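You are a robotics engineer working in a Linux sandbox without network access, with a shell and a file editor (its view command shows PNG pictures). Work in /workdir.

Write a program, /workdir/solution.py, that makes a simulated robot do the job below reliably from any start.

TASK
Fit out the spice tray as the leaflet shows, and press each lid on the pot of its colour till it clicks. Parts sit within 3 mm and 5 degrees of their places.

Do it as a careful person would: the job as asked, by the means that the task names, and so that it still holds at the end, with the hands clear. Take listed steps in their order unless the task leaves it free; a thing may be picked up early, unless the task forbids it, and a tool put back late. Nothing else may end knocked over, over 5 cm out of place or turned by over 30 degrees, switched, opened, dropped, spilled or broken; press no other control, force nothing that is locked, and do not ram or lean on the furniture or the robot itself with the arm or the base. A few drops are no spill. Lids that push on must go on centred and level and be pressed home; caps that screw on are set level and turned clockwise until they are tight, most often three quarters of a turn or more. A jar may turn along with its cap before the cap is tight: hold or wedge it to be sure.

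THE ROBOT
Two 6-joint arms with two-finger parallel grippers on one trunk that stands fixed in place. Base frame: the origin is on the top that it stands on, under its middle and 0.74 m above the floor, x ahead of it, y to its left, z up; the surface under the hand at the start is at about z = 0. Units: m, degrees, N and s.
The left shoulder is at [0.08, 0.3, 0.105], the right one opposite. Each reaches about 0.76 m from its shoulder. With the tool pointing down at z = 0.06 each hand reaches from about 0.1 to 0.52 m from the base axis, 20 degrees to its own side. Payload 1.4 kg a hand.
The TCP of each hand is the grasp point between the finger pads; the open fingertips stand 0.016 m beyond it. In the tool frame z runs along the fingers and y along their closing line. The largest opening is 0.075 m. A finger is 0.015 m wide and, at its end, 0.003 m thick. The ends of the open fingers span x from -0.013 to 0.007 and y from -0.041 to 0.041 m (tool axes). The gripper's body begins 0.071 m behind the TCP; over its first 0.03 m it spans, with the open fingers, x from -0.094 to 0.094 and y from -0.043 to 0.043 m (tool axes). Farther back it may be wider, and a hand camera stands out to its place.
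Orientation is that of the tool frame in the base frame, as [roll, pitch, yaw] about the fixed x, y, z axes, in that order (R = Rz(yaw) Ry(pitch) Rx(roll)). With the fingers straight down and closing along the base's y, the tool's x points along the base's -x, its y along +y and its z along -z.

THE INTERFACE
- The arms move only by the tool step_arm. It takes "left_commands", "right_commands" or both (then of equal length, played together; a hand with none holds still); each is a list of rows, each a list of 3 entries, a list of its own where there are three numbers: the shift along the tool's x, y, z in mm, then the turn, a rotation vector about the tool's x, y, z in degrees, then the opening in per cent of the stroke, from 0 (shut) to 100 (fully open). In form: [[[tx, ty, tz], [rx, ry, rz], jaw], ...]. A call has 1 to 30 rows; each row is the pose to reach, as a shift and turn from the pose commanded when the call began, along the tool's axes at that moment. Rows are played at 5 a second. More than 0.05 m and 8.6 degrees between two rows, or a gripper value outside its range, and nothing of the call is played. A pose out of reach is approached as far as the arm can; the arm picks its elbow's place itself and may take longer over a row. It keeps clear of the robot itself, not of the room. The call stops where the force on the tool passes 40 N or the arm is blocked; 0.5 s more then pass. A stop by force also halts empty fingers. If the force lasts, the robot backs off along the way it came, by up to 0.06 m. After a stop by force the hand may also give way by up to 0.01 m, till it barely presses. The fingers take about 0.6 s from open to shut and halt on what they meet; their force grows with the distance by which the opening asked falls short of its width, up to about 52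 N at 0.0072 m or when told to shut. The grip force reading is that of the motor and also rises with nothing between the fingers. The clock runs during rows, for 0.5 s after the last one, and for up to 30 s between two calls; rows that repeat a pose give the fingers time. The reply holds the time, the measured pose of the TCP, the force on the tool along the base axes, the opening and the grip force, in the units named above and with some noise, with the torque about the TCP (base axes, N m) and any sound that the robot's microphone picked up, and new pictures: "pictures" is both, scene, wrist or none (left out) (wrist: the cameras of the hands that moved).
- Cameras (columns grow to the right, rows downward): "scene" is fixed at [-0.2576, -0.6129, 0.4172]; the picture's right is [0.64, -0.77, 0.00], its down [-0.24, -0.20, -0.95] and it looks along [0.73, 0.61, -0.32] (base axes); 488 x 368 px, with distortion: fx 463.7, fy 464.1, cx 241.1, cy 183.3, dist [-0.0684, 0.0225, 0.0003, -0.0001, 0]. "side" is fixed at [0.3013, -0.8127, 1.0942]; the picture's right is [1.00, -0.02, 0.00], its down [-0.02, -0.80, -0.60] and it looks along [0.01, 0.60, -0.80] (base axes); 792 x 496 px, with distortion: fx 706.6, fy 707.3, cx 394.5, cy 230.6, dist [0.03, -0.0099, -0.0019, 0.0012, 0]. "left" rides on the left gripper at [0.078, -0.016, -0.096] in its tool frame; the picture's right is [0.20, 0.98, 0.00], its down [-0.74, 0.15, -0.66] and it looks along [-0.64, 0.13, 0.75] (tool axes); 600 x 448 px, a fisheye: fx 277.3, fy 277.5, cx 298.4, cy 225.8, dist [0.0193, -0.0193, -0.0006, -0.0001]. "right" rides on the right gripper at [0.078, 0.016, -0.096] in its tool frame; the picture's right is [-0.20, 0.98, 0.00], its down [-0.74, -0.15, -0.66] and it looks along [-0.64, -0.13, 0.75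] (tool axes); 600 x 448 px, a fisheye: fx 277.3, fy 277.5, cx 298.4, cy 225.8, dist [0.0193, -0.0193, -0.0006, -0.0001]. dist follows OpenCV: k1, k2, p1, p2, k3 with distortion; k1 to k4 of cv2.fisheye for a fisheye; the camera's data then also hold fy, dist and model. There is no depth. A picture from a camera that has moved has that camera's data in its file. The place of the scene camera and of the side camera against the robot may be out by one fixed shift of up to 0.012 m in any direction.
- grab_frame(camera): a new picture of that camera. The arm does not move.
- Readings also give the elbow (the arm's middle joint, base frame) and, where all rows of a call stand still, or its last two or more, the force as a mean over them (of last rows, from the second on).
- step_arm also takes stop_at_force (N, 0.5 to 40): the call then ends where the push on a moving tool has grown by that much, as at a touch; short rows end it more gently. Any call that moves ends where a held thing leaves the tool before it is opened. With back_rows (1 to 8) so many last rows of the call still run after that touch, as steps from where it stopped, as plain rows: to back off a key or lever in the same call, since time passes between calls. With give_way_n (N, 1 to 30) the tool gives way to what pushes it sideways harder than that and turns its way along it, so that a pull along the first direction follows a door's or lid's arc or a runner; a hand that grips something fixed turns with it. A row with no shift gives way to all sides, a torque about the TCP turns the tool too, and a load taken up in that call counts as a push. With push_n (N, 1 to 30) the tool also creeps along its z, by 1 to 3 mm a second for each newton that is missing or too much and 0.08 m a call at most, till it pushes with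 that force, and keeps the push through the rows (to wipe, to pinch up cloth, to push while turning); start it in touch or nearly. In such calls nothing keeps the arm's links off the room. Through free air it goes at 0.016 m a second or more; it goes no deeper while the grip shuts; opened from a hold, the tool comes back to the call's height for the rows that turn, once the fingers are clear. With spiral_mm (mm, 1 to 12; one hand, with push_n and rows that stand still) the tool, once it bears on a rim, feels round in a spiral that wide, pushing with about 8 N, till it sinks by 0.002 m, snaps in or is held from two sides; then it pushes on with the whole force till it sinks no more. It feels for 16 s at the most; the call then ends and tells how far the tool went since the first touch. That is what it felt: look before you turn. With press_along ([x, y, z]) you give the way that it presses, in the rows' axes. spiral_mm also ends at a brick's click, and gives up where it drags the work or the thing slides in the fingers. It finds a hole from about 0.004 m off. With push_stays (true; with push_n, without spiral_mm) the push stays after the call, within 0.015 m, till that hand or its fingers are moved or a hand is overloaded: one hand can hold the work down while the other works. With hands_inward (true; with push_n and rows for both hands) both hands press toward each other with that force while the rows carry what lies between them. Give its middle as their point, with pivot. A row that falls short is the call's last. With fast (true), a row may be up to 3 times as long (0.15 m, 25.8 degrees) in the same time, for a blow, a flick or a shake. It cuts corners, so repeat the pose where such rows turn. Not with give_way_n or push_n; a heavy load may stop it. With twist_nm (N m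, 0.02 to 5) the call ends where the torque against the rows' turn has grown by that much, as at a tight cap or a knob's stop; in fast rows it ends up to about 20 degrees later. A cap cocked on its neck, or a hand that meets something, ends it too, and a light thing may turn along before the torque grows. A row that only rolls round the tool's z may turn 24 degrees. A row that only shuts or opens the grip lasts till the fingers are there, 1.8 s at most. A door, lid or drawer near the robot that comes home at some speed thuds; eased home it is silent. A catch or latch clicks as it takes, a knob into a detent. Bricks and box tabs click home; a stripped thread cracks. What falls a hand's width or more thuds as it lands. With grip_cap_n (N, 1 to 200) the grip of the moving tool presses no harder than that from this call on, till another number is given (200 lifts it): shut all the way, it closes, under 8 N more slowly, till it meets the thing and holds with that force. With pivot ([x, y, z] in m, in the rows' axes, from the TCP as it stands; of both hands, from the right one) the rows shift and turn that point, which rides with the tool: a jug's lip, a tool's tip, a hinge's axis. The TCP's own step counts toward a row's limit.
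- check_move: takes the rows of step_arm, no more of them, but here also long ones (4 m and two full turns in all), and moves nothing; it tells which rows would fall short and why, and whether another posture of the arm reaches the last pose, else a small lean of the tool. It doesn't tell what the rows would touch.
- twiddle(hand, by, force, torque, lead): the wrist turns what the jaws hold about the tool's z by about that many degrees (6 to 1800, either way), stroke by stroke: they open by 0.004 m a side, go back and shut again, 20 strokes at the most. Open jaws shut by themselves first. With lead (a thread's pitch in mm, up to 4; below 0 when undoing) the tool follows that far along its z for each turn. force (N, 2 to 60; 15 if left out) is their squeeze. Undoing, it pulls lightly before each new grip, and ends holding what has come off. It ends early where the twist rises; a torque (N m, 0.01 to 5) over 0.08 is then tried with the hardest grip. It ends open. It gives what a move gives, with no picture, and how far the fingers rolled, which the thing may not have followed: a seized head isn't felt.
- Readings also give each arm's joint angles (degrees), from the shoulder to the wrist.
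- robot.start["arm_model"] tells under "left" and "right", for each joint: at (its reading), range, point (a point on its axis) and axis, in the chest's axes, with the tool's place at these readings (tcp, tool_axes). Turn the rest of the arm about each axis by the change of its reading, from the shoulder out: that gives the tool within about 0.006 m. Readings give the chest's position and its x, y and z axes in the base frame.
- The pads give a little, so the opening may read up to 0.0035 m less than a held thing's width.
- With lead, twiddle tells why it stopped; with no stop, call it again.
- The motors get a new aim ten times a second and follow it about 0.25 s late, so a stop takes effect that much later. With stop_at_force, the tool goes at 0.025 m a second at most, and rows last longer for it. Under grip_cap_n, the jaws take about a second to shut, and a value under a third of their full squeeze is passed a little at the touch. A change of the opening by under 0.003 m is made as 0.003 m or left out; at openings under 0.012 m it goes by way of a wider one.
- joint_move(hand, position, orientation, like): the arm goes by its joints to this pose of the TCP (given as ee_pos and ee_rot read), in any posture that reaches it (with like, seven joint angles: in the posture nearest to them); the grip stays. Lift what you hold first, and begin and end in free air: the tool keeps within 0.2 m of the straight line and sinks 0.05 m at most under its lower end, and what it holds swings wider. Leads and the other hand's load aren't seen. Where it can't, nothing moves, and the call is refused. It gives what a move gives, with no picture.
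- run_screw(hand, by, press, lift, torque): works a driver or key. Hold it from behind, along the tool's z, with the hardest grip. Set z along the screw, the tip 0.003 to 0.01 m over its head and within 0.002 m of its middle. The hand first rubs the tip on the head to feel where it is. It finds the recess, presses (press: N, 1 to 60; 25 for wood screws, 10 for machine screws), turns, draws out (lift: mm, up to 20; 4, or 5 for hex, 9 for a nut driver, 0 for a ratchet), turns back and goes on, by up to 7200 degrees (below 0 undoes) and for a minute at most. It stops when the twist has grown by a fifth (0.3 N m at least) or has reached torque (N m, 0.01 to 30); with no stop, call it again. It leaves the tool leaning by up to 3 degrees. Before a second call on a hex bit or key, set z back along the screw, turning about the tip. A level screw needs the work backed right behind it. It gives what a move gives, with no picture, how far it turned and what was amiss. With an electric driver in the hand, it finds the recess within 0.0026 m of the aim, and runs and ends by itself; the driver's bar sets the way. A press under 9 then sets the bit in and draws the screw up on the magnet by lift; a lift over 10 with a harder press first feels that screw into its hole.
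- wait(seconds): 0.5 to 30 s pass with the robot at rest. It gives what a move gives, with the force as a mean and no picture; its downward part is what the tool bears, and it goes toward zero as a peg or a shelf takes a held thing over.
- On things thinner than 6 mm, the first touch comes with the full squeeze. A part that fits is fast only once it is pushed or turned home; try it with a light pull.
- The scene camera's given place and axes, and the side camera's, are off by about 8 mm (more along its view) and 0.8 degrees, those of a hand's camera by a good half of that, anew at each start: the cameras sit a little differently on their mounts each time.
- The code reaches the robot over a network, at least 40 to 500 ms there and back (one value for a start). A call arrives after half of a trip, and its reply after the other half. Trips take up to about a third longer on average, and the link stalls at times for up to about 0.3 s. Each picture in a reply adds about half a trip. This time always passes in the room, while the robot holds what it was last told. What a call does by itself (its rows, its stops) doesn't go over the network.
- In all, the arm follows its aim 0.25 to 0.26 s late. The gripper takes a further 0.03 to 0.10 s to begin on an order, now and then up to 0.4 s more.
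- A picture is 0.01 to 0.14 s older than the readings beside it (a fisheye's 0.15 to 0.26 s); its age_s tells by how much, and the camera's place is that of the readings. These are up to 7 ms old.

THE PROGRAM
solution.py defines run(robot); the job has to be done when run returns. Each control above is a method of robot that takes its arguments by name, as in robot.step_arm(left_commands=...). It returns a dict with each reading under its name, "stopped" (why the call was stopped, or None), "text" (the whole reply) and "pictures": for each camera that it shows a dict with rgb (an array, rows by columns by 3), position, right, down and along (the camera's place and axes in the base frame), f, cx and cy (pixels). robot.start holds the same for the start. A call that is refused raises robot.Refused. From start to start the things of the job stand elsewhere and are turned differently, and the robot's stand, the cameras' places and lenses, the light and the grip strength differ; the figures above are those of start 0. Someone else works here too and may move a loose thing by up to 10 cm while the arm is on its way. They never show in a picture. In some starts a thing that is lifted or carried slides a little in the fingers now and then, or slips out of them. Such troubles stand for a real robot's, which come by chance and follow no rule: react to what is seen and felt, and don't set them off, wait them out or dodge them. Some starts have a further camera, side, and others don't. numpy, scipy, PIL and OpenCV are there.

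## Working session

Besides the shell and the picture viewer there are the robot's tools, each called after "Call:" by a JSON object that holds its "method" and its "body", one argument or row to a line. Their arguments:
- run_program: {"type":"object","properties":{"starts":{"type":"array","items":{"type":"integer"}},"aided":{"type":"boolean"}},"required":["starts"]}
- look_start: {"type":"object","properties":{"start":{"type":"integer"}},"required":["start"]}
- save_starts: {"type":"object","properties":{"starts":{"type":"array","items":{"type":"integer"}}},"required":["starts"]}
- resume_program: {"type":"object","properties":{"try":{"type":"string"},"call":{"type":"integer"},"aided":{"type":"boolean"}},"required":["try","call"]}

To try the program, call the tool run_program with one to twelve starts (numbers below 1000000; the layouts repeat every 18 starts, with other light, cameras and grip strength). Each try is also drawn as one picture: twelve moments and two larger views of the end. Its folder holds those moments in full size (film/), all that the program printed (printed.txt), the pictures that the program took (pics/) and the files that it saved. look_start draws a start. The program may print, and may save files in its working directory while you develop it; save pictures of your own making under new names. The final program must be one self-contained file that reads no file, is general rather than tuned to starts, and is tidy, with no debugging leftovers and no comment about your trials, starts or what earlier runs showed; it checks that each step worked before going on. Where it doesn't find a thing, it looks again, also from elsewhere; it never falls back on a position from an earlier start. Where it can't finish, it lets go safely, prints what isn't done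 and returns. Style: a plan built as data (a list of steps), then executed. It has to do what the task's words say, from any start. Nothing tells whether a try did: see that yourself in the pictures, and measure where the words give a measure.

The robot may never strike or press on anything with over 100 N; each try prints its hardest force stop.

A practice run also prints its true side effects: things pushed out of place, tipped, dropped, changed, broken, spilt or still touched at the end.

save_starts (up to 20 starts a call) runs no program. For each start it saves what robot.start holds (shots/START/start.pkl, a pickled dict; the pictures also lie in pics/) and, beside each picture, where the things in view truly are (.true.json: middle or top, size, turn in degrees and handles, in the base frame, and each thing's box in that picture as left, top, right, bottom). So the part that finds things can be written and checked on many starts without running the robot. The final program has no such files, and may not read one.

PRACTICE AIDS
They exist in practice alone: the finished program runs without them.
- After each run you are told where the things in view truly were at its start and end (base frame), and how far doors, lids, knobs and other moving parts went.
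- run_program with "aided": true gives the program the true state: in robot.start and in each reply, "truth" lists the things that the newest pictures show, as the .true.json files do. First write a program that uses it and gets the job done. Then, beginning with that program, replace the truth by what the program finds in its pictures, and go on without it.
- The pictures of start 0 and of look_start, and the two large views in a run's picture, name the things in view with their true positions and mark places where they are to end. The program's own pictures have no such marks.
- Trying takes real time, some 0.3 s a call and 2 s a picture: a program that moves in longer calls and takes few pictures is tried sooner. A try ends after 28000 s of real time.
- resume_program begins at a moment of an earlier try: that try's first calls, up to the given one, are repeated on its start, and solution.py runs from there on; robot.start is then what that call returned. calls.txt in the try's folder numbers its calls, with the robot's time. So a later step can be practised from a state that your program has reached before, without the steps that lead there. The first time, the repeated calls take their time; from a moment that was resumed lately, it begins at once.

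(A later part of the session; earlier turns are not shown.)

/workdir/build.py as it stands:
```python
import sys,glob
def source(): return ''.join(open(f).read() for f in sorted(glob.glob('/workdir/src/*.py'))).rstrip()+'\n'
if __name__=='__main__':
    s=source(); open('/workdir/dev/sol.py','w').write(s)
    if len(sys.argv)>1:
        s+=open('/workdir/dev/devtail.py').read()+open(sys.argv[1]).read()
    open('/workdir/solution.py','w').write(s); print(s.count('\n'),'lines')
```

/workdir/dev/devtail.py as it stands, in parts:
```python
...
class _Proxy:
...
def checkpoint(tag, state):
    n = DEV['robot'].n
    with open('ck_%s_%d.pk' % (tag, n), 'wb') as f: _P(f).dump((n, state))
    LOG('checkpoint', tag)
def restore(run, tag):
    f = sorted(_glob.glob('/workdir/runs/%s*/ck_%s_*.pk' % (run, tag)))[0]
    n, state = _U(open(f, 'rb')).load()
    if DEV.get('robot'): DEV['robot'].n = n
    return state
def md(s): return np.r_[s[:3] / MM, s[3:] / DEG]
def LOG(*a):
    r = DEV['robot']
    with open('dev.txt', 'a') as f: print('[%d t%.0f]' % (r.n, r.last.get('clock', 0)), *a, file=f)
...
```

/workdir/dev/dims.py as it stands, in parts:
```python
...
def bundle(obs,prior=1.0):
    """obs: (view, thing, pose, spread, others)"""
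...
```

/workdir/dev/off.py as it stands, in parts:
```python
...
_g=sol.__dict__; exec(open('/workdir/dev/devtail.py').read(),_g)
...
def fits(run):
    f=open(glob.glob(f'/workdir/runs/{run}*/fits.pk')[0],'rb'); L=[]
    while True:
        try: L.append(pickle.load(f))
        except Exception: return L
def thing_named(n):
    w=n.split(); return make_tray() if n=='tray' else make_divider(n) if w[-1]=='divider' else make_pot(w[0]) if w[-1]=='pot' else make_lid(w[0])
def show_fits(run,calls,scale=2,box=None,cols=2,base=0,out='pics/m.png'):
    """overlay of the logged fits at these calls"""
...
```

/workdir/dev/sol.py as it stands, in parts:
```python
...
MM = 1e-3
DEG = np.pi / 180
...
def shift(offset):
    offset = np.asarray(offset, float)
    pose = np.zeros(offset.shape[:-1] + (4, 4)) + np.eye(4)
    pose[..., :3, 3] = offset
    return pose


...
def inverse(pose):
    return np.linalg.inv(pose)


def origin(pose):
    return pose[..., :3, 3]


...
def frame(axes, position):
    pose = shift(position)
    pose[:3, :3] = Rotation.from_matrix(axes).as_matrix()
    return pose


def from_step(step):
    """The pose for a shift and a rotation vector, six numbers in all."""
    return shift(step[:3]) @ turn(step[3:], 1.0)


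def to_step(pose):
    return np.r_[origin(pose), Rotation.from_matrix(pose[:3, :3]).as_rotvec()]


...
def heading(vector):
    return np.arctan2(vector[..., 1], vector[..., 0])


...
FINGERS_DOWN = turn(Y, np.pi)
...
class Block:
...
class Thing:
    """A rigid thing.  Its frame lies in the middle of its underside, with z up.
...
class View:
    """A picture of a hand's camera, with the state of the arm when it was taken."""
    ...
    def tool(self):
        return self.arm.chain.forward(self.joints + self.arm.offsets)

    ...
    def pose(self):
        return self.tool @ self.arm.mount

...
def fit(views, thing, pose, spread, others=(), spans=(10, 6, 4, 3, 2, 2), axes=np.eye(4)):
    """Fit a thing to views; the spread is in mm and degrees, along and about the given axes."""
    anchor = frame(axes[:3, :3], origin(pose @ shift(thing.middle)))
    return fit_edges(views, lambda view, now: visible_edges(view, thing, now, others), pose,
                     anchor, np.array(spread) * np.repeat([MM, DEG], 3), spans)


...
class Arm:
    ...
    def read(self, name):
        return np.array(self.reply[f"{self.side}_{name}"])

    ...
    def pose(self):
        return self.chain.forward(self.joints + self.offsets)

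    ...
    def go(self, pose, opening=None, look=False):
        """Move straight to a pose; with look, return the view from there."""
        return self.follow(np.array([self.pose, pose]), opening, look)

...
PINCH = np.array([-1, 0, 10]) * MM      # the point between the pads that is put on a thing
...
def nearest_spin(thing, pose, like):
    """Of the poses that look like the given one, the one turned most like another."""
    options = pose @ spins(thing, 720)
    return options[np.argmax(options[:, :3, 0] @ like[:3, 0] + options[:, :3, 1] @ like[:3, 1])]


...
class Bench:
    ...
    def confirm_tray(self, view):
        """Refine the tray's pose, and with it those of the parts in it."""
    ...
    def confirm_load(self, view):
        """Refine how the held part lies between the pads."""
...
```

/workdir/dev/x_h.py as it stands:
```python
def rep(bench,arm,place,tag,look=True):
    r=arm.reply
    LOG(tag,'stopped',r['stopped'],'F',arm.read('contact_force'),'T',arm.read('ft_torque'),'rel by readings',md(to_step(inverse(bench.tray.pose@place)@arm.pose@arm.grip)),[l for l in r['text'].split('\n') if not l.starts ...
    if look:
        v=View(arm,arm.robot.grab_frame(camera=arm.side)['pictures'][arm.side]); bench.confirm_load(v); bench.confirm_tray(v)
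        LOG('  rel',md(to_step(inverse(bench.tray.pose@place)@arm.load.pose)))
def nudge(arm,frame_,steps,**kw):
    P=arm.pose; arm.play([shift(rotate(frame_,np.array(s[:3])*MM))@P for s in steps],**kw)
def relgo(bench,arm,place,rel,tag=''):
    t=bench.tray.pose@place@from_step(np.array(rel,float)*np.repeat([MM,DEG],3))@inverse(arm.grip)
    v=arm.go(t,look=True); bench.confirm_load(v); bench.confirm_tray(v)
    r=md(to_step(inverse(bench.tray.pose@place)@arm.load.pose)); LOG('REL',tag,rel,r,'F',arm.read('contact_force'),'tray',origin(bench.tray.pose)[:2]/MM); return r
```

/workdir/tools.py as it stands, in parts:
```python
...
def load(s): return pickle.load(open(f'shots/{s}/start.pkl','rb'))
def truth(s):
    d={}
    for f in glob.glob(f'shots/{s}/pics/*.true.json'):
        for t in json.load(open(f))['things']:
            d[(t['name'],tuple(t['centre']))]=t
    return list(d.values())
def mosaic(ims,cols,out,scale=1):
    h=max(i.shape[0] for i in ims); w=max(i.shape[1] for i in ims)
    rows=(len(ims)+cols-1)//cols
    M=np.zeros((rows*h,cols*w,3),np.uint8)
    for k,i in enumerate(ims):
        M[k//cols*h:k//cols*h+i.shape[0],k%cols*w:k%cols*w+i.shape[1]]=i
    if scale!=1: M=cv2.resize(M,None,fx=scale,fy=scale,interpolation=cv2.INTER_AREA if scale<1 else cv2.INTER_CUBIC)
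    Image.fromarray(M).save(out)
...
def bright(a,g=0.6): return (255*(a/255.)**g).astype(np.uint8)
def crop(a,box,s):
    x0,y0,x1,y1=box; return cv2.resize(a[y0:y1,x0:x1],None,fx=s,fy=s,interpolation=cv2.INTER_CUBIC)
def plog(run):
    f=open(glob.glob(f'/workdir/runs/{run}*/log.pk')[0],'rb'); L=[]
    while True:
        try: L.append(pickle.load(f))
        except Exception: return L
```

Call:
{"method": "resume_program", "body": {
  "try": "009_start0",
  "call": 26
}}

```text
start 0: the program ran to its end; ended at 78 s after 12 calls; force stops 0; side effects: spice long is still touched; picture: runs/015_start0/film.png
truly, at the start (base frame, m): spice tray middle [0.348, -0.04, 0.018], turned -90.0 degrees; long divider middle [0.446, 0.205, 0.032], turned -90.0 degrees; short divider middle [0.403, 0.205, 0.032], turned -90.0 degrees; short divider middle [0.489, 0.205, 0.032], turned -90.0 degrees; red spice pot middle [0.332, -0.187, 0.039], turned 176.0 degrees; yellow spice pot middle [0.489, -0.358, 0.039], turned 177.0 degrees; green spice pot middle [0.235, -0.241, 0.021], turned 114.0 degrees; blue spice pot middle [0.347, -0.399, 0.039], turned 8.0 degrees; orange spice pot middle [0.3, -0.338, 0.039], turned 162.0 degrees; black spice pot middle [0.373, -0.248, 0.039], turned -83.0 degrees; red pot lid middle [0.348, 0.091, 0.03], turned 81.0 degrees; yellow pot lid middle [0.231, 0.095, 0.03], turned 169.0 degrees; green pot lid middle [0.465, 0.056, 0.012], turned -142.0 degrees; blue pot lid middle [0.369, 0.311, 0.03], turned -132.0 degrees; orange pot lid middle [0.27, 0.297, 0.03], turned -104.0 degrees; black pot lid middle [0.236, 0.217, 0.03], turned 63.0 degrees
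truly, at the end (base frame, m): spice tray middle [0.348, -0.04, 0.018], turned -90.0 degrees; long divider middle [0.348, -0.04, 0.047], turned -90.0 degrees; short divider middle [0.489, 0.205, 0.032], turned -90.0 degrees; red spice pot middle [0.332, -0.187, 0.039], turned 176.0 degrees; yellow spice pot middle [0.489, -0.358, 0.039], turned 177.0 degrees; green spice pot middle [0.235, -0.241, 0.021], turned 114.0 degrees; blue spice pot middle [0.347, -0.399, 0.039], turned 8.0 degrees; orange spice pot middle [0.3, -0.338, 0.039], turned 162.0 degrees; black spice pot middle [0.373, -0.248, 0.039], turned -83.0 degrees; red pot lid middle [0.348, 0.091, 0.03], turned 81.0 degrees; yellow pot lid middle [0.231, 0.095, 0.03], turned 170.0 degrees; green pot lid middle [0.465, 0.056, 0.012], turned -142.0 degrees; blue pot lid middle [0.369, 0.311, 0.03], turned -132.0 degrees; orange pot lid middle [0.27, 0.297, 0.03], turned -104.0 degrees; black pot lid middle [0.236, 0.217, 0.03], turned 63.0 degrees; spice lid board middle [0.368, 0.205, 0.014], turned -90.0 degrees
```

```bash
cd /workdir && grep "REL\|check" runs/015_start0/dev.txt
```

```text
[28 t64] REL  (0, 0, 36, 0, 0, 0) [ 0.96  2.58 35.54  0.2   0.04  0.02] F [-0.4  0.   0.4] tray [359.36 -42.81]
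[29 t66] REL  (0, 0, 32, 0, 0, 0) [-1.15  0.85 29.84 -0.    0.46  0.  ] F [ 0.9 -1.   0.2] tray [358.82 -43.39]
[30 t67] REL tap (0, 0, 23, 0, 0, 0) [-1.4   0.97 29.42  0.11  1.03  0.12] F [ 1.3 -2.9  4.4] tray [358.97 -43.44]
[32 t70] REL  (0, 0, 36, 0, 0, 0) [ 1.93 -0.26 35.77  0.15 -0.3  -0.03] F [ 2.6 -2.3  0.4] tray [359.39 -43.01]
[33 t71] REL  (0, 0, 32, 0, 0, 0) [ 0.82 -1.62 31.8  -0.42 -0.52 -0.06] F [-0.3  1.  -0.6] tray [359.69 -42.69]
[34 t72] REL tap (0, 0, 23, 0, 0, 0) [ 0.02 -0.5  28.56 -0.01 -0.16  0.16] F [0.3 0.3 1.5] tray [359.84 -42.73]
[36 t75] REL  (0, -0.5, 36, 0, 0, 0) [-0.02  1.33 38.12  0.29  0.06  0.07] F [0.  0.3 0. ] tray [359.5  -43.09]
[37 t76] REL  (0, -0.5, 32, 0, 0, 0) [-0.83 -0.53 30.33 -0.07 -0.03 -0.01] F [ 0.9 -0.9 -0.4] tray [359.7  -42.72]
[38 t78] REL tap (0, -0.5, 23, 0, 0, 0) [-0.82 -0.48 26.9  -0.23 -0.74  0.07] F [ 1.  -0.7  2. ] tray [359.44 -42.94]
[38 t78] checkpoint in
```

```bash
cd /workdir && cat >> dev/x_h.py <<'EOF'
def push(bench,arm,place,step,tag=''):
    G=bench.tray.pose@place; A=frame(G[:3,:3],arm.load.centre); m=A@from_step(np.array(step,float)*np.repeat([MM,DEG],3))@inverse(A)
    v=arm.go(m@arm.pose,look=True); bench.confirm_load(v); bench.confirm_tray(v)
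    r=md(to_step(inverse(bench.tray.pose@place)@arm.load.pose)); LOG('PUSH',tag,step,r,'F',arm.read('contact_force'),'tray',origin(bench.tray.pose)/MM,'%.2f'%(heading(bench.tray.pose[:3,0])/DEG)); return r
EOF
cat dev/x_h.py > dev/x_a.py; cat >> dev/x_a.py <<'EOF'
def run(robot):
    robot=_Proxy(robot); bench,plan,arm,width,place=restore('015','in')
    for s in [(0,0,-8,0,0,0),(4,0,0,0,0,0),(4,0,0,0,0,0),(-8,0,0,0,0,0),(-4,0,0,0,0,0),(-4,0,0,0,0,0),(8,0,0,0,0,0),
              (0,4,0,0,0,0),(0,4,0,0,0,0),(0,-8,0,0,0,0),(0,-4,0,0,0,0),(0,-4,0,0,0,0),(0,8,0,0,0,0),(0,0,-10,0,0,0),(0,0,-10,0,0,0),(0,0,-10,0,0,0),(0,0,-10,0,0,0)]:
        push(bench,arm,place,s); print([l for l in arm.reply['text'].split('\n') if not l.startswith(('left','right','clock','chest'))],end='')
    checkpoint('down',(bench,plan,arm,width,place))
EOF
python build.py dev/x_a.py
```

```text
1452 lines
```

Call:
{"method": "resume_program", "body": {
  "try": "015_start0",
  "call": 38
}}

```text
start 0: the program ran to its end; ended at 101 s after 17 calls; force stops 0; side effects: spice long is still touched; picture: runs/016_start0/film.png
truly, at the start (base frame, m): spice tray middle [0.348, -0.04, 0.018], turned -90.0 degrees; long divider middle [0.446, 0.205, 0.032], turned -90.0 degrees; short divider middle [0.403, 0.205, 0.032], turned -90.0 degrees; short divider middle [0.489, 0.205, 0.032], turned -90.0 degrees; red spice pot middle [0.332, -0.187, 0.039], turned 176.0 degrees; yellow spice pot middle [0.489, -0.358, 0.039], turned 177.0 degrees; green spice pot middle [0.235, -0.241, 0.021], turned 114.0 degrees; blue spice pot middle [0.347, -0.399, 0.039], turned 8.0 degrees; orange spice pot middle [0.3, -0.338, 0.039], turned 162.0 degrees; black spice pot middle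 [0.373, -0.248, 0.039], turned -83.0 degrees; red pot lid middle [0.348, 0.091, 0.03], turned 81.0 degrees; yellow pot lid middle [0.231, 0.095, 0.03], turned 169.0 degrees; green pot lid middle [0.465, 0.056, 0.012], turned -142.0 degrees; blue pot lid middle [0.369, 0.311, 0.03], turned -132.0 degrees; orange pot lid middle [0.27, 0.297, 0.03], turned -104.0 degrees; black pot lid middle [0.236, 0.217, 0.03], turned 63.0 degrees
truly, at the end (base frame, m): spice tray middle [0.348, -0.04, 0.018], turned -90.0 degrees; long divider middle [0.348, -0.04, 0.023], turned -90.0 degrees; short divider middle [0.489, 0.205, 0.032], turned -90.0 degrees; red spice pot middle [0.332, -0.187, 0.039], turned 176.0 degrees; yellow spice pot middle [0.489, -0.358, 0.039], turned 177.0 degrees; green spice pot middle [0.235, -0.241, 0.021], turned 114.0 degrees; blue spice pot middle [0.347, -0.399, 0.039], turned 8.0 degrees; orange spice pot middle [0.3, -0.338, 0.039], turned 162.0 degrees; black spice pot middle [0.373, -0.248, 0.039], turned -83.0 degrees; red pot lid middle [0.348, 0.091, 0.03], turned 81.0 degrees; yellow pot lid middle [0.231, 0.095, 0.03], turned 170.0 degrees; green pot lid middle [0.465, 0.056, 0.012], turned -142.0 degrees; blue pot lid middle [0.369, 0.311, 0.03], turned -132.0 degrees; orange pot lid middle [0.27, 0.297, 0.03], turned -104.0 degrees; black pot lid middle [0.236, 0.217, 0.03], turned 63.0 degrees; spice lid board middle [0.368, 0.205, 0.014], turned -90.0 degrees
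[][][][][][][][][][][][][][][][][]
```

```bash
cd /workdir && grep "PUSH\|check" runs/016_start0/dev.txt
```

```text
[39 t79] PUSH  (0, 0, -8, 0, 0, 0) [ 0.08 -0.61 22.59 -0.12 -4.05 -0.17] F [ 1.8 -0.3  1.8] tray [358.65 -43.67  -0.7 ] -90.39
[40 t80] PUSH  (4, 0, 0, 0, 0, 0) [ 0.66 -0.61 22.75 -0.32 -4.65 -0.37] F [-1.   1.2  1.5] tray [358.11 -44.25  -0.63] -90.50
[41 t82] PUSH  (4, 0, 0, 0, 0, 0) [ 0.65 -0.72 23.31 -0.62 -4.28 -0.32] F [-1.8  2.8  1.6] tray [358.03 -44.4   -0.76] -90.51
[42 t83] PUSH  (-8, 0, 0, 0, 0, 0) [ 0.85 -0.65 22.65 -0.45 -5.13 -0.46] F [0.  0.7 1.6] tray [359.31 -43.58  -0.53] -90.36
[43 t84] PUSH  (-4, 0, 0, 0, 0, 0) [ 0.94 -1.03 19.47 -0.56 -5.84 -0.79] F [ 1.1 -1.3  0.5] tray [360.29 -42.72  -0.63] -90.25
[44 t86] PUSH  (-4, 0, 0, 0, 0, 0) [ 4.29 -1.13 18.76 -0.17 -6.27 -0.84] F [-0.4 -1.6  0.8] tray [360.24 -42.25  -0.62] -90.22
[45 t87] PUSH  (8, 0, 0, 0, 0, 0) [ 4.31 -0.89 19.03 -0.61 -6.14 -0.72] F [-2.9  2.3 -0.8] tray [358.39 -44.    -0.91] -90.43
[46 t89] PUSH  (0, 4, 0, 0, 0, 0) [ 4.18 -0.9  18.97 -0.89 -5.88 -0.76] F [-2.3  1.3  0. ] tray [360.04 -43.07  -0.57] -90.27
[47 t90] PUSH  (0, 4, 0, 0, 0, 0) [ 4.25 -0.89 18.11 -1.32 -5.68 -0.8 ] F [-1.6  1.5  0. ] tray [360.51 -42.43  -0.49] -90.19
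[48 t92] PUSH  (0, -8, 0, 0, 0, 0) [ 4.88 -0.97 15.21 -1.11 -6.7  -1.03] F [ 0.8 -1.   0.9] tray [359.   -43.66  -0.46] -90.35
[49 t93] PUSH  (0, -4, 0, 0, 0, 0) [ 4.98 -1.08 15.57 -0.41 -7.04 -1.1 ] F [ 1.1 -1.2 -0.6] tray [358.35 -43.93  -0.18] -90.48
[50 t94] PUSH  (0, -4, 0, 0, 0, 0) [ 4.87 -1.21 15.84  0.16 -7.1  -1.12] F [ 1.4 -1.   0.1] tray [357.98 -44.25  -0.27] -90.49
[51 t96] PUSH  (0, 8, 0, 0, 0, 0) [ 4.75 -1.22 17.28 -0.38 -7.24 -1.21] F [-1.  -0.1  0. ] tray [359.8  -42.99  -0.09] -90.25
[52 t97] PUSH  (0, 0, -10, 0, 0, 0) [ 4.83 -1.27 14.73 -0.23 -7.04 -1.07] F [ 0.2 -0.3  2.4] tray [359.8  -43.07  -0.65] -90.32
[53 t98] PUSH  (0, 0, -10, 0, 0, 0) [ 4.93 -1.29 13.1   0.16 -6.91 -0.96] F [ 0.4 -2.   7.1] tray [359.8  -43.05  -0.82] -90.32
[54 t100] PUSH  (0, 0, -10, 0, 0, 0) [ 3.69 -1.21 12.34  0.25 -6.96 -1.  ] F [-0.2 -0.8 10.2] tray [359.91 -42.98  -1.44] -90.33
[55 t101] PUSH  (0, 0, -10, 0, 0, 0) [ 2.61 -1.1   5.15 -0.04 -4.13 -1.27] F [-1.7  1.6  7.3] tray [359.79 -43.27  -1.72] -90.21
[55 t101] checkpoint down
```

```bash
cd /workdir && python -c "
import sys; sys.path.insert(0,'dev')
from off import *
show_fits('016',[39,43,44,52,54,55],3,(240,20,400,270),3,38)"
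```

```text
(no output)
```

View /workdir/pics/m.png

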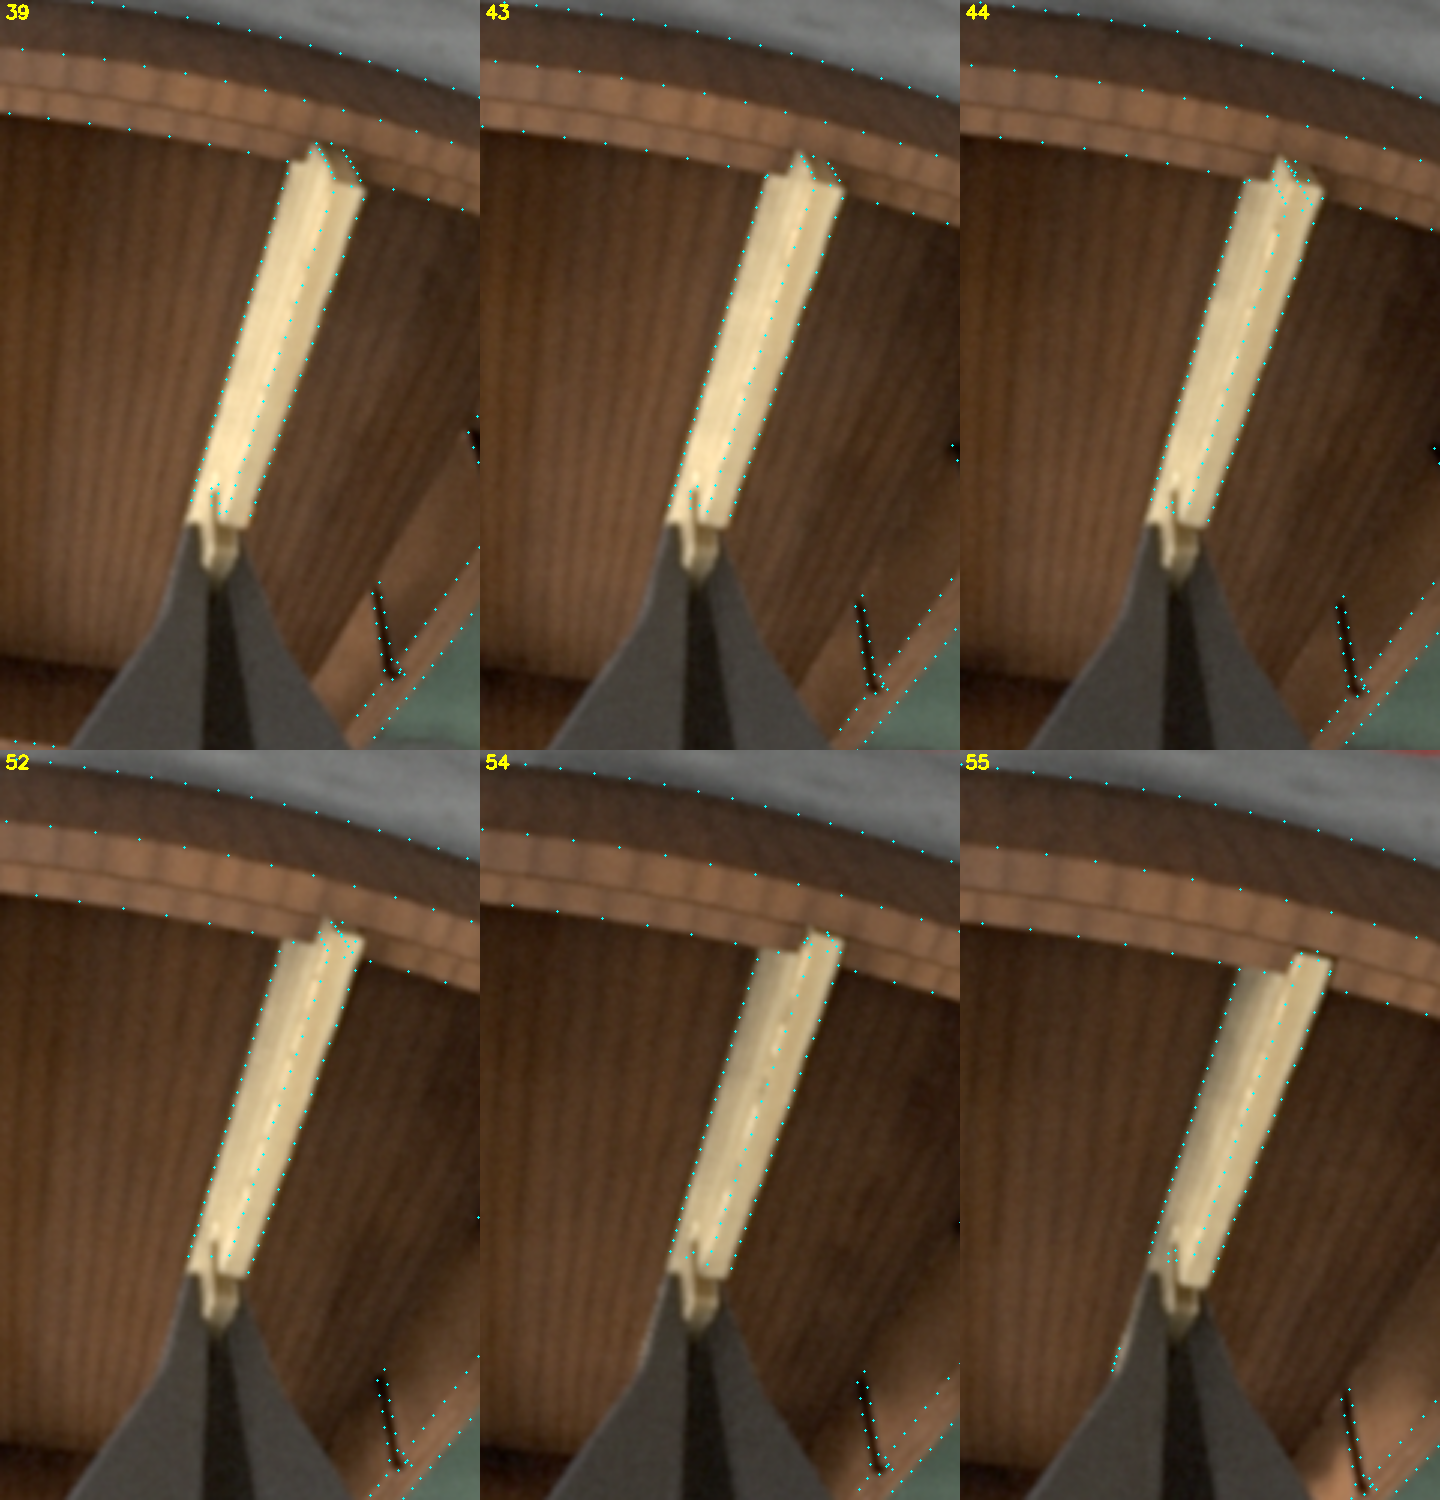

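```bash
cd /workdir && cat dev/dims.py; python -c "
from tools import *
for t in truth(0): print(t['name'],t.get('size'),{k:v for k,v in t.items() if k not in ('name','size','centre','box','yaw','tilt')})" | sort | uniq | cut -c1-150 | head -22
```

```text
from off import *
def keys_of(th,p,t):
    r=lambda x: round(float(x)/MM,1)
    if th.kind in('pot','lid'):
        rad=unit(p*[1,1,0])
        if abs(t[2])>.9: return [(('sil',r(norm(p[:2]))),rad)]
        k=(r(norm(p[:2])),r(p[2])); return [(('r',)+k,rad),(('z',)+k,Z)]
    return [(('xyz'[a],r(abs(p[a]))),np.eye(3)[a]*(np.sign(p[a]) or 1)) for a in range(3) if abs(t[a])<.5]
def bundle(obs,prior=1.0):
    """obs: (view, thing, pose, spread, others)"""
    K={};A=np.zeros((60,60));b=np.zeros(60);N=np.zeros(60);C=np.zeros(60); res=[]
    for v,th,p0,sp,oth in obs:
        p,s=fit([v],th,p0,sp,oth,(6,4,3,2,2))
        if s<.4: continue
        P,T,S=visible_edges(v,th,p,oth); loc=inverse(v.pose)@p; px,ac=pixel_normals(v,loc,P,T); g,c=seek_edges(v,px,ac,S,2)
        an=shift(origin(p0@shift(th.middle))); st=to_step(inverse(an)@p@inverse(p0)@an)
        J=np.array([dot(v.project(carry(inverse(v.pose)@an@from_step(1e-4*e)@inverse(an)@p,P))-px,ac)/1e-4 for e in np.eye(6)]).T
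        G=np.array([dot(v.project(carry(loc,P+1e-5*e))-px,ac)/1e-5*MM for e in np.eye(3)]).T
        D=np.zeros((len(P),60))
        for i in range(len(P)):
            for k,d in keys_of(th,P[i],T[i]): j=K.setdefault(k,len(K)); D[i,j]=G[i]@d; N[j]+=1; C[j]+=c[i]
        w=c/(1+(g/.8)**2); St=np.diag((np.array(sp)*np.repeat([MM,DEG],3))**-2.)*3
        H=np.linalg.inv(J.T*w@J+St); A+=D.T*w@D-(D.T*w@J)@H@(J.T*w@D); b+=D.T*w@g-(D.T*w@J)@H@(J.T*w@g-St@st); res.append(np.median(abs(g[c>.7])))
    d=np.linalg.solve(A+np.eye(60)*20/prior,b)
    print(len(res),'mad',np.mean(res).round(3),'; '.join('%s %+.2f c%.1f'%(' '.join(map(str,k)),d[j],C[j]/N[j]) for k,j in sorted(K.items(),key=lambda x:str(x[0][1:])) if N[j]>40))
if __name__=='__main__':
    CAL=pickle.load(open('dev/cal.pkl','rb')); FITS=pickle.load(open('dev/fits.pkl','rb')); O={}
    for run in RUNS:
        L,arms=setup(run,False)
        for h,a in arms.items(): a.mount,a.offsets=CAL[run][0][h]
        V=all_views(L,arms)
        for v in V: v.likeness={k:x for k,x in v.likeness.items()}
        for k,t,p,s in FITS[run]:
            th=make(t)
            if th.kind not in sys.argv[1:] and th.kind.split()[0] not in sys.argv[1:]: continue
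            eye=origin(V[k].pose); c=origin(p); lev=round(origin(th.pose)[2]/.018)*.018; c=eye+(c-eye)*(lev-eye[2])/(c[2]-eye[2])
            O.setdefault(th.kind,[]).append((V[k],th,shift(c)@turn(Z,heading(p[:3,0])),[8,8,.5,.3,.3,3],[]))
    for k,o in O.items(): print(k); bundle(o)
black pot lid [0.044, 0.044, 0.023] {'foot_top_z': [0.018, 0.041]}
black spice pot [0.044, 0.044, 0.042] {'foot_top_z': [0.018, 0.06]}
blue pot lid [0.044, 0.044, 0.023] {'foot_top_z': [0.018, 0.041]}
blue spice pot [0.044, 0.044, 0.042] {'foot_top_z': [0.018, 0.06]}
green pot lid [0.044, 0.044, 0.023] {'foot_top_z': [0.0, 0.023]}
green spice pot [0.044, 0.044, 0.042] {'foot_top_z': [0.0, 0.042]}
long divider [0.171, 0.004, 0.028] {'foot_top_z': [0.018, 0.046]}
orange pot lid [0.044, 0.044, 0.023] {'foot_top_z': [0.018, 0.041]}
orange spice pot [0.044, 0.044, 0.042] {'foot_top_z': [0.018, 0.06]}
red pot lid [0.044, 0.044, 0.023] {'foot_top_z': [0.018, 0.041]}
red spice pot [0.044, 0.044, 0.042] {'foot_top_z': [0.018, 0.06]}
short divider [0.115, 0.004, 0.028] {'foot_top_z': [0.018, 0.046]}
spice tray [0.182, 0.126, 0.036] {'foot_top_z': [0.0, 0.036]}
yellow pot lid [0.044, 0.044, 0.023] {'foot_top_z': [0.018, 0.041]}
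yellow spice pot [0.044, 0.044, 0.042] {'foot_top_z': [0.018, 0.06]}
```

```bash
cd /workdir && python -c "
from tools import *
L=plog('009'); a=L[2][2]['pictures']['left']['rgb']; b=L[10][2]['pictures']['left']['rgb']; c=plog('016')[-1][2]['pictures']['left']['rgb']
mosaic([crop(bright(x,.7),bx,10) for x,bx in ((a,(290,130,340,190)),(b,(185,115,235,175)),(b,(380,140,430,200)),(b,(320,40,370,100)),(c,(340,70,390,130)),(b,(290,170,340,230)))],3,'pics/m.png')"
```

```text
(no output)
```

View /workdir/pics/m.png

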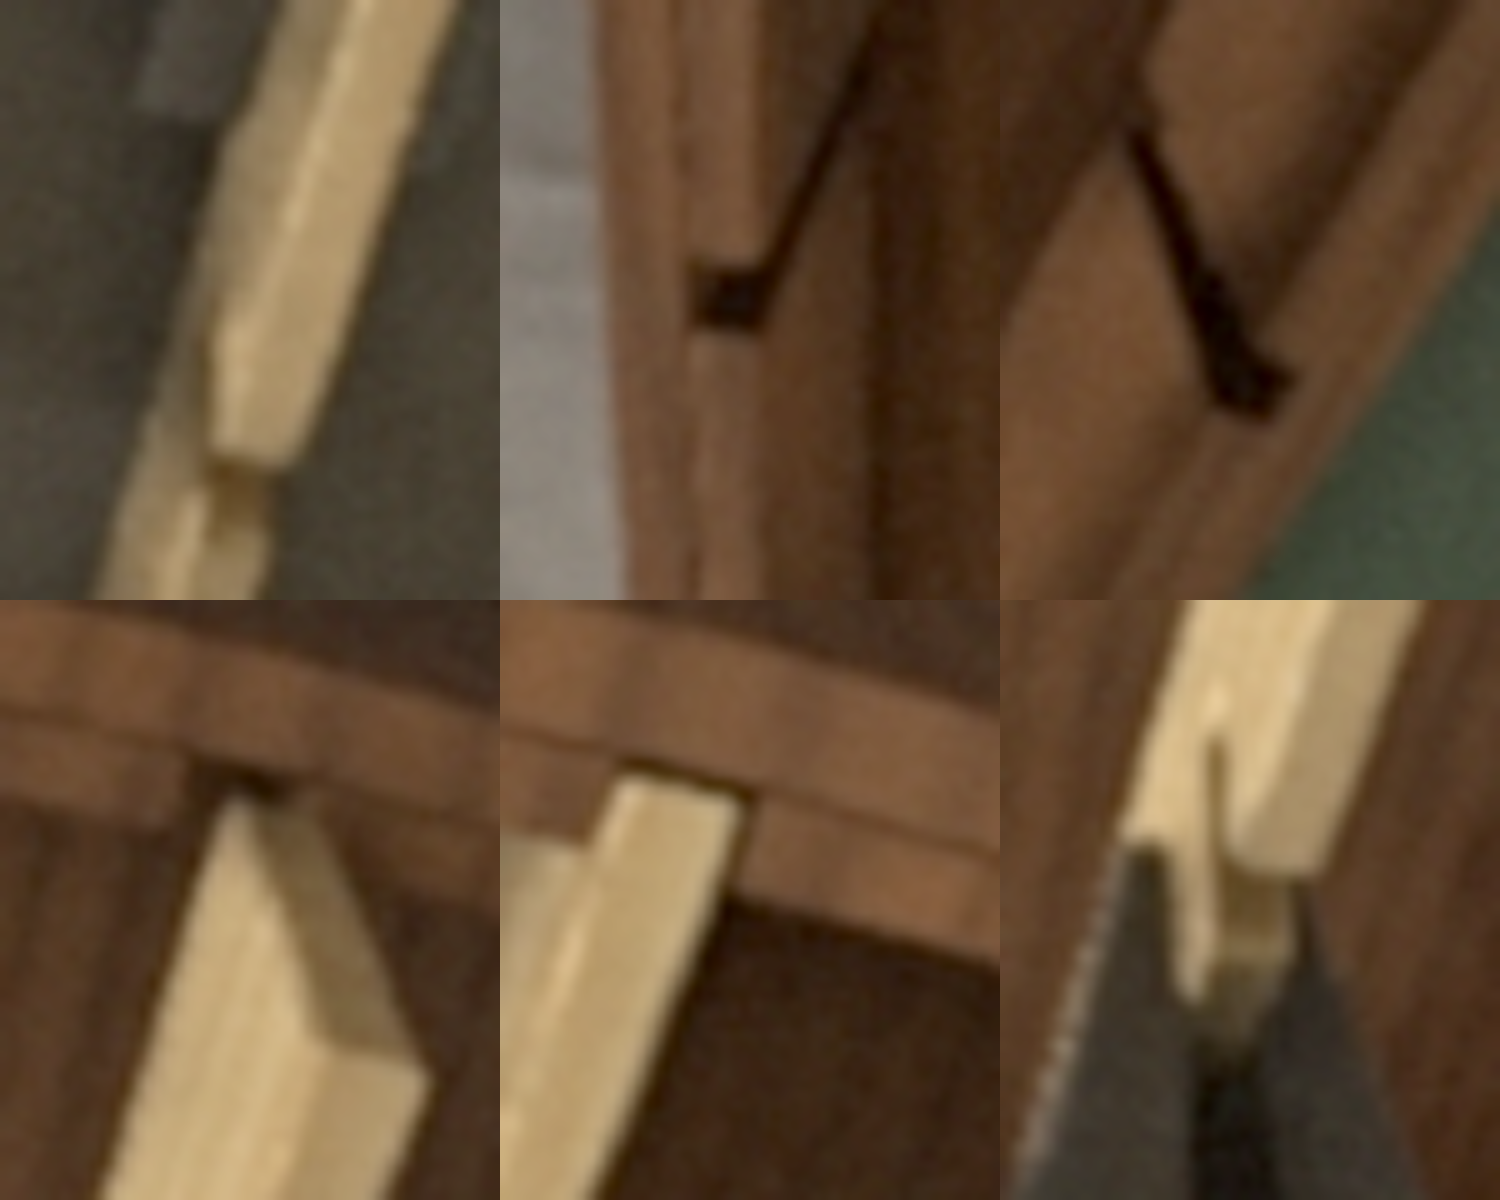

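```bash
cd /workdir && cat >> dev/off.py <<'EOF'
def logged(run,base,sel=None):
    """(view, thing at logged pose in view's world, what, n) of logged fits"""
    L=plog(run); ck=sorted(glob.glob(f'/workdir/runs/{run}*/ck_*')); bench=_g['_U'](open(ck[0],'rb')).load()[1][0]; last=None
    for f in fits(run):
        if sel and not sel(f): continue
        if last!=f[0]:
            i=f[0]-base; r=L[i][2]; arm=[a for a in bench.arms if a.side==f[3]][0]; arm.reply=r if 'clock' in r and f[3]+'_ee_pos' in r else L[i-1][2]; v=View(arm,r['pictures'][f[3]]); last=f[0]
        th=thing_named(f[2]); th.pose=v.pose@inverse(f[4])@f[7]; arm.load=th if f[1]=='load' else None
        yield v,th,f[1],f[0]
EOF
cat > dev/t_dim2.py <<'EOF'
from dims import *
import copy
O=[];T=[]
for run,base in (('009',16),('015',26)):
    for v,th,what,n in logged(run,base):
        if n>37: continue
        v=copy.copy(v); v.arm=copy.copy(v.arm)
        if what=='tray': T.append((v,th,th.pose,(3,3,3,1,1,1),[last]))
        else: O.append((v,th,th.pose,(3,3,3,2,2,2),[])); last=th
bundle(T,3); bundle(O,3); bundle(O[:2],3)
for v,th,p,sp,_ in O[2:]:
    nom=shift([-12*MM,0,20*MM])@FINGERS_DOWN@shift(-PINCH)
    print(md(to_step(inverse(v.tool)@p@nom)))
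EOF
python dev/t_dim2.py
```

```text
11 mad 0.28 z 1.0 +0.25 c1.0; y 2.3 +0.07 c0.9; x 25.7 +0.26 c1.0; x 30.3 -0.13 c1.0; z 36.0 -0.13 c1.0; y 54.0 +0.23 c1.0; y 58.0 -0.19 c1.0; y 63.0 -0.15 c1.0; x 82.0 +0.07 c1.0; x 91.0 +0.08 c1.0
14 mad 0.137 z 0.0 -0.27 c1.0; y 1.8 -0.05 c1.0; x 25.7 +0.02 c1.0; z 28.0 +0.16 c1.0; x 30.3 +0.03 c0.8; x 85.3 -0.03 c1.0
2 mad 0.223 z 0.0 -0.06 c1.0; y 1.8 +0.01 c1.0; z 28.0 -0.09 c1.0; x 85.3 -0.25 c0.9
[-2.6  -0.1   0.77  1.08 11.12 -0.09]
[-2.6  -0.05  0.65  1.4  11.15 -0.13]
[-2.61 -0.02  0.63  1.5  10.89 -0.1 ]
[-2.53 -0.03  0.44  1.49 10.91 -0.14]
[-2.57 -0.03  0.57  1.54 10.99 -0.13]
[-2.53 -0.04  0.51  1.47 11.12 -0.13]
[-2.53 -0.05  0.47  1.45 11.88 -0.24]
[-2.57 -0.03  0.59  1.48 11.65 -0.15]
[-2.67 -0.02  0.51  1.48 11.43 -0.14]
[-2.56 -0.04  0.33  1.51 11.6  -0.27]
[-2.59 -0.05  0.5   1.47 11.69 -0.16]
[-2.61 -0.05  0.39  1.45 11.68 -0.17]
```

```bash
cd /workdir && cat > dev/t_dim3.py <<'EOF'
from off import *
import copy
D=[]
for v,th,what,n in logged('015',26):
    if what=='load': L=(copy.copy(v),th)
    elif n in (28,30,34,37): L[0].arm=copy.copy(L[0].arm); D.append((*L,th))
def div(t):
    half=85.3; s=[Block("wood", (-half, half), (-t, t), (0,14))]+[Block("wood", sp, (-t, t), (14,28)) for sp in ((-half, -30.3), (-25.7, 25.7), (30.3, half))]
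    return Thing('long divider', "wood", s, [Block("wood", (-half, half), (-2, 2), (0, 28))], 2.5)
ve=sol.visible_edges
def ve2(v,th,p,o):
    P,T,S=ve(v,th,p,o); k=~((S[0]==S[1])&(abs(T[:,0])>.9)); return P[k],T[k],S[:,k]
nom=shift([-12*MM,0,20*MM])@FINGERS_DOWN@shift(-PINCH)
for t,drop,sp in ((1.8,0,(3,.5,3,.7,5,.7)),(1.8,0,(3,.1,3,.1,5,.1)),(1.8,1,(3,.1,3,.1,5,.1)),(2,1,(3,.1,3,.1,5,.1)),(2,1,(3,.3,3,.1,5,.2)),(1.9,1,(3,.3,3,.1,5,.2))):
    sol.visible_edges=ve2 if drop else ve; print(t,drop,sp)
    for v,th,tray in D:
        d=div(t); v.arm.load=d; m=to_step(inverse(v.tool)@th.pose@nom)*[1,0,1,0,1,0]
        p,s=fit([v],d,v.tool@from_step(m)@inverse(nom),sp,(),(6,4,3,2,2),v.tool)
        g=nearest_spin(d,tray.pose@shift(8*MM*Z),p)
        print('  ',md(to_step(inverse(v.tool)@p@nom)),md(to_step(inverse(g)@p)),'%.2f'%s)
EOF
python dev/t_dim3.py
```

```text
1.8 0 (3, 0.5, 3, 0.7, 5, 0.7)
   [-2.51 -0.06  0.49  1.29 11.38 -0.23] [ 0.68  2.7  35.51  0.43  0.43  0.16] 0.96
   [-2.45 -0.09  0.5   1.21 12.48 -0.37] [-1.78  1.09 29.24  0.34  1.63  0.28] 0.96
   [-2.16 -0.16  0.22  1.1  12.93 -0.53] [-1.1  -0.35 28.29  0.36  1.16  0.47] 0.96
   [-2.46 -0.09  0.36  1.18 12.33 -0.32] [-1.33 -0.39 30.18  0.18  0.62  0.17] 0.96
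1.8 0 (3, 0.1, 3, 0.1, 5, 0.1)
   [-3.   -0.01  0.7   0.03 10.65  0.  ] [ 1.59  3.39 35.58  1.71 -0.3   0.03] 0.68
   [-3.07 -0.02  0.9   0.03 11.45 -0.01] [-0.56  1.74 29.2   1.55  0.6   0.02] 0.68
   [-3.06 -0.02  0.79  0.02 11.17 -0.01] [ 0.82  0.28 28.32  1.48 -0.6   0.05] 0.68
   [-3.06 -0.02  0.78  0.03 11.48 -0.01] [-0.2   0.25 30.1   1.36 -0.22 -0.04] 0.68
1.8 1 (3, 0.1, 3, 0.1, 5, 0.1)
   [-2.91 -0.03  0.71  0.02 10.47 -0.01] [ 1.59  3.38 35.59  1.71 -0.48  0.04] 0.61
   [-3.02 -0.03  1.03  0.02 11.42 -0.01] [-0.57  1.74 29.07  1.55  0.58  0.02] 0.60
   [-3.   -0.03  1.08  0.02 11.28 -0.02] [ 0.77  0.29 28.01  1.49 -0.49  0.06] 0.60
   [-3.04 -0.03  0.94  0.03 11.56 -0.01] [-0.23  0.25 29.91  1.36 -0.15 -0.04] 0.60
2 1 (3, 0.1, 3, 0.1, 5, 0.1)
   [-2.92 -0.03  1.42  0.04 10.29 -0.02] [ 1.83  3.39 34.94  1.7  -0.65  0.04] 0.77
   [-2.99 -0.03  1.59  0.04 11.06 -0.02] [-0.3   1.74 28.59  1.53  0.21  0.02] 0.83
   [-3.04 -0.03  1.61  0.04 10.94 -0.02] [ 1.09  0.29 27.58  1.47 -0.83  0.05] 0.71
   [-3.   -0.03  1.43  0.04 11.13 -0.02] [ 0.06  0.25 29.53  1.34 -0.58 -0.03] 0.81
2 1 (3, 0.3, 3, 0.1, 5, 0.2)
   [-2.72 -0.22  0.77  0.06 10.57 -0.08] [ 1.36  3.19 35.47  1.67 -0.38  0.11] 0.82
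   [-2.79 -0.23  0.83  0.06 11.21 -0.07] [-0.73  1.53 29.26  1.51  0.37  0.08] 0.87
   [-2.24 -0.3   1.77  0.05 12.69 -0.14] [-0.58  0.05 26.86  1.44  0.92  0.19] 0.86
   [-2.83 -0.25  0.66  0.06 11.32 -0.07] [-0.37  0.02 30.2   1.32 -0.39  0.02] 0.86
1.9 1 (3, 0.3, 3, 0.1, 5, 0.2)
   [-2.64 -0.25  0.64  0.05 10.86 -0.06] [ 1.12  3.15 35.52  1.68 -0.09  0.1 ] 0.74
   [-2.71 -0.26  0.5   0.05 11.36 -0.05] [-0.94  1.48 29.54  1.53  0.51  0.06] 0.70
   [-2.25 -0.38  1.45  0.06 12.77 -0.15] [-0.67 -0.05 27.15  1.44  1.01  0.2 ] 0.82
   [-2.67 -0.26  0.52  0.05 11.56 -0.05] [-0.68  0.   30.25  1.33 -0.15  0.  ] 0.78
```

```bash
cd /workdir && python - <<'EOF'
s=open('dev/t_dim3.py').read()
s=s.replace("def ve2(v,th,p,o):","def ve3(v,th,p,o):\n    P,T,S=ve(v,th,p,o); k=~((S[0]==S[1])); return P[k],T[k],S[:,k]\ndef ve2(v,th,p,o):")
a=s.index("for t,drop,sp in"); b=s.index("\n",a)
s=s[:a]+"for t,drop,sp in ((2,0,(3,.15,3,.1,5,.1)),(2,1,(3,.15,3,.1,5,.1)),(2,2,(3,.15,3,.1,5,.1))):"+s[b:]
s=s.replace("ve2 if drop else ve","(ve,ve2,ve3)[drop]")
open('dev/t_dim3.py','w').write(s)
EOF
python dev/t_dim3.py
```

```text
2 0 (3, 0.15, 3, 0.1, 5, 0.1)
   [-2.95 -0.04  1.11  0.04 10.25 -0.  ] [ 1.82  3.37 35.26  1.7  -0.7   0.03] 0.55
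   [-2.98 -0.04  1.35  0.05 11.12 -0.  ] [-0.39  1.72 28.82  1.53  0.27  0.01] 0.54
   [-3.05 -0.04  1.25  0.04 10.83 -0.01] [ 1.08  0.26 27.96  1.47 -0.94  0.04] 0.52
   [-3.01 -0.04  1.2   0.05 11.15 -0.  ] [ 0.01  0.22 29.75  1.34 -0.56 -0.05] 0.57
2 1 (3, 0.15, 3, 0.1, 5, 0.1)
   [-2.89 -0.07  1.3   0.04 10.33 -0.02] [ 1.76  3.35 35.04  1.69 -0.61  0.04] 0.80
   [-2.96 -0.07  1.48  0.05 11.08 -0.02] [-0.37  1.7  28.69  1.53  0.24  0.02] 0.87
   [-2.99 -0.08  1.55  0.04 11.05 -0.02] [ 0.97  0.24 27.59  1.47 -0.71  0.05] 0.74
   [-2.98 -0.07  1.31  0.04 11.17 -0.02] [-0.01  0.2  29.63  1.34 -0.54 -0.03] 0.83
2 2 (3, 0.15, 3, 0.1, 5, 0.1)
   [-3.05 -0.09  1.58  0.04 10.83 -0.03] [ 1.71  3.34 34.68  1.69 -0.11  0.06] 0.94
   [-3.12 -0.1   1.76  0.04 11.67 -0.03] [-0.46  1.68 28.32  1.53  0.82  0.05] 0.97
   [-3.16 -0.1   1.51  0.04 11.12 -0.03] [ 1.09  0.22 27.65  1.47 -0.64  0.06] 0.84
   [-3.18 -0.1   1.72  0.04 11.87 -0.03] [-0.1   0.18 29.11  1.34  0.17 -0.01] 0.95
```

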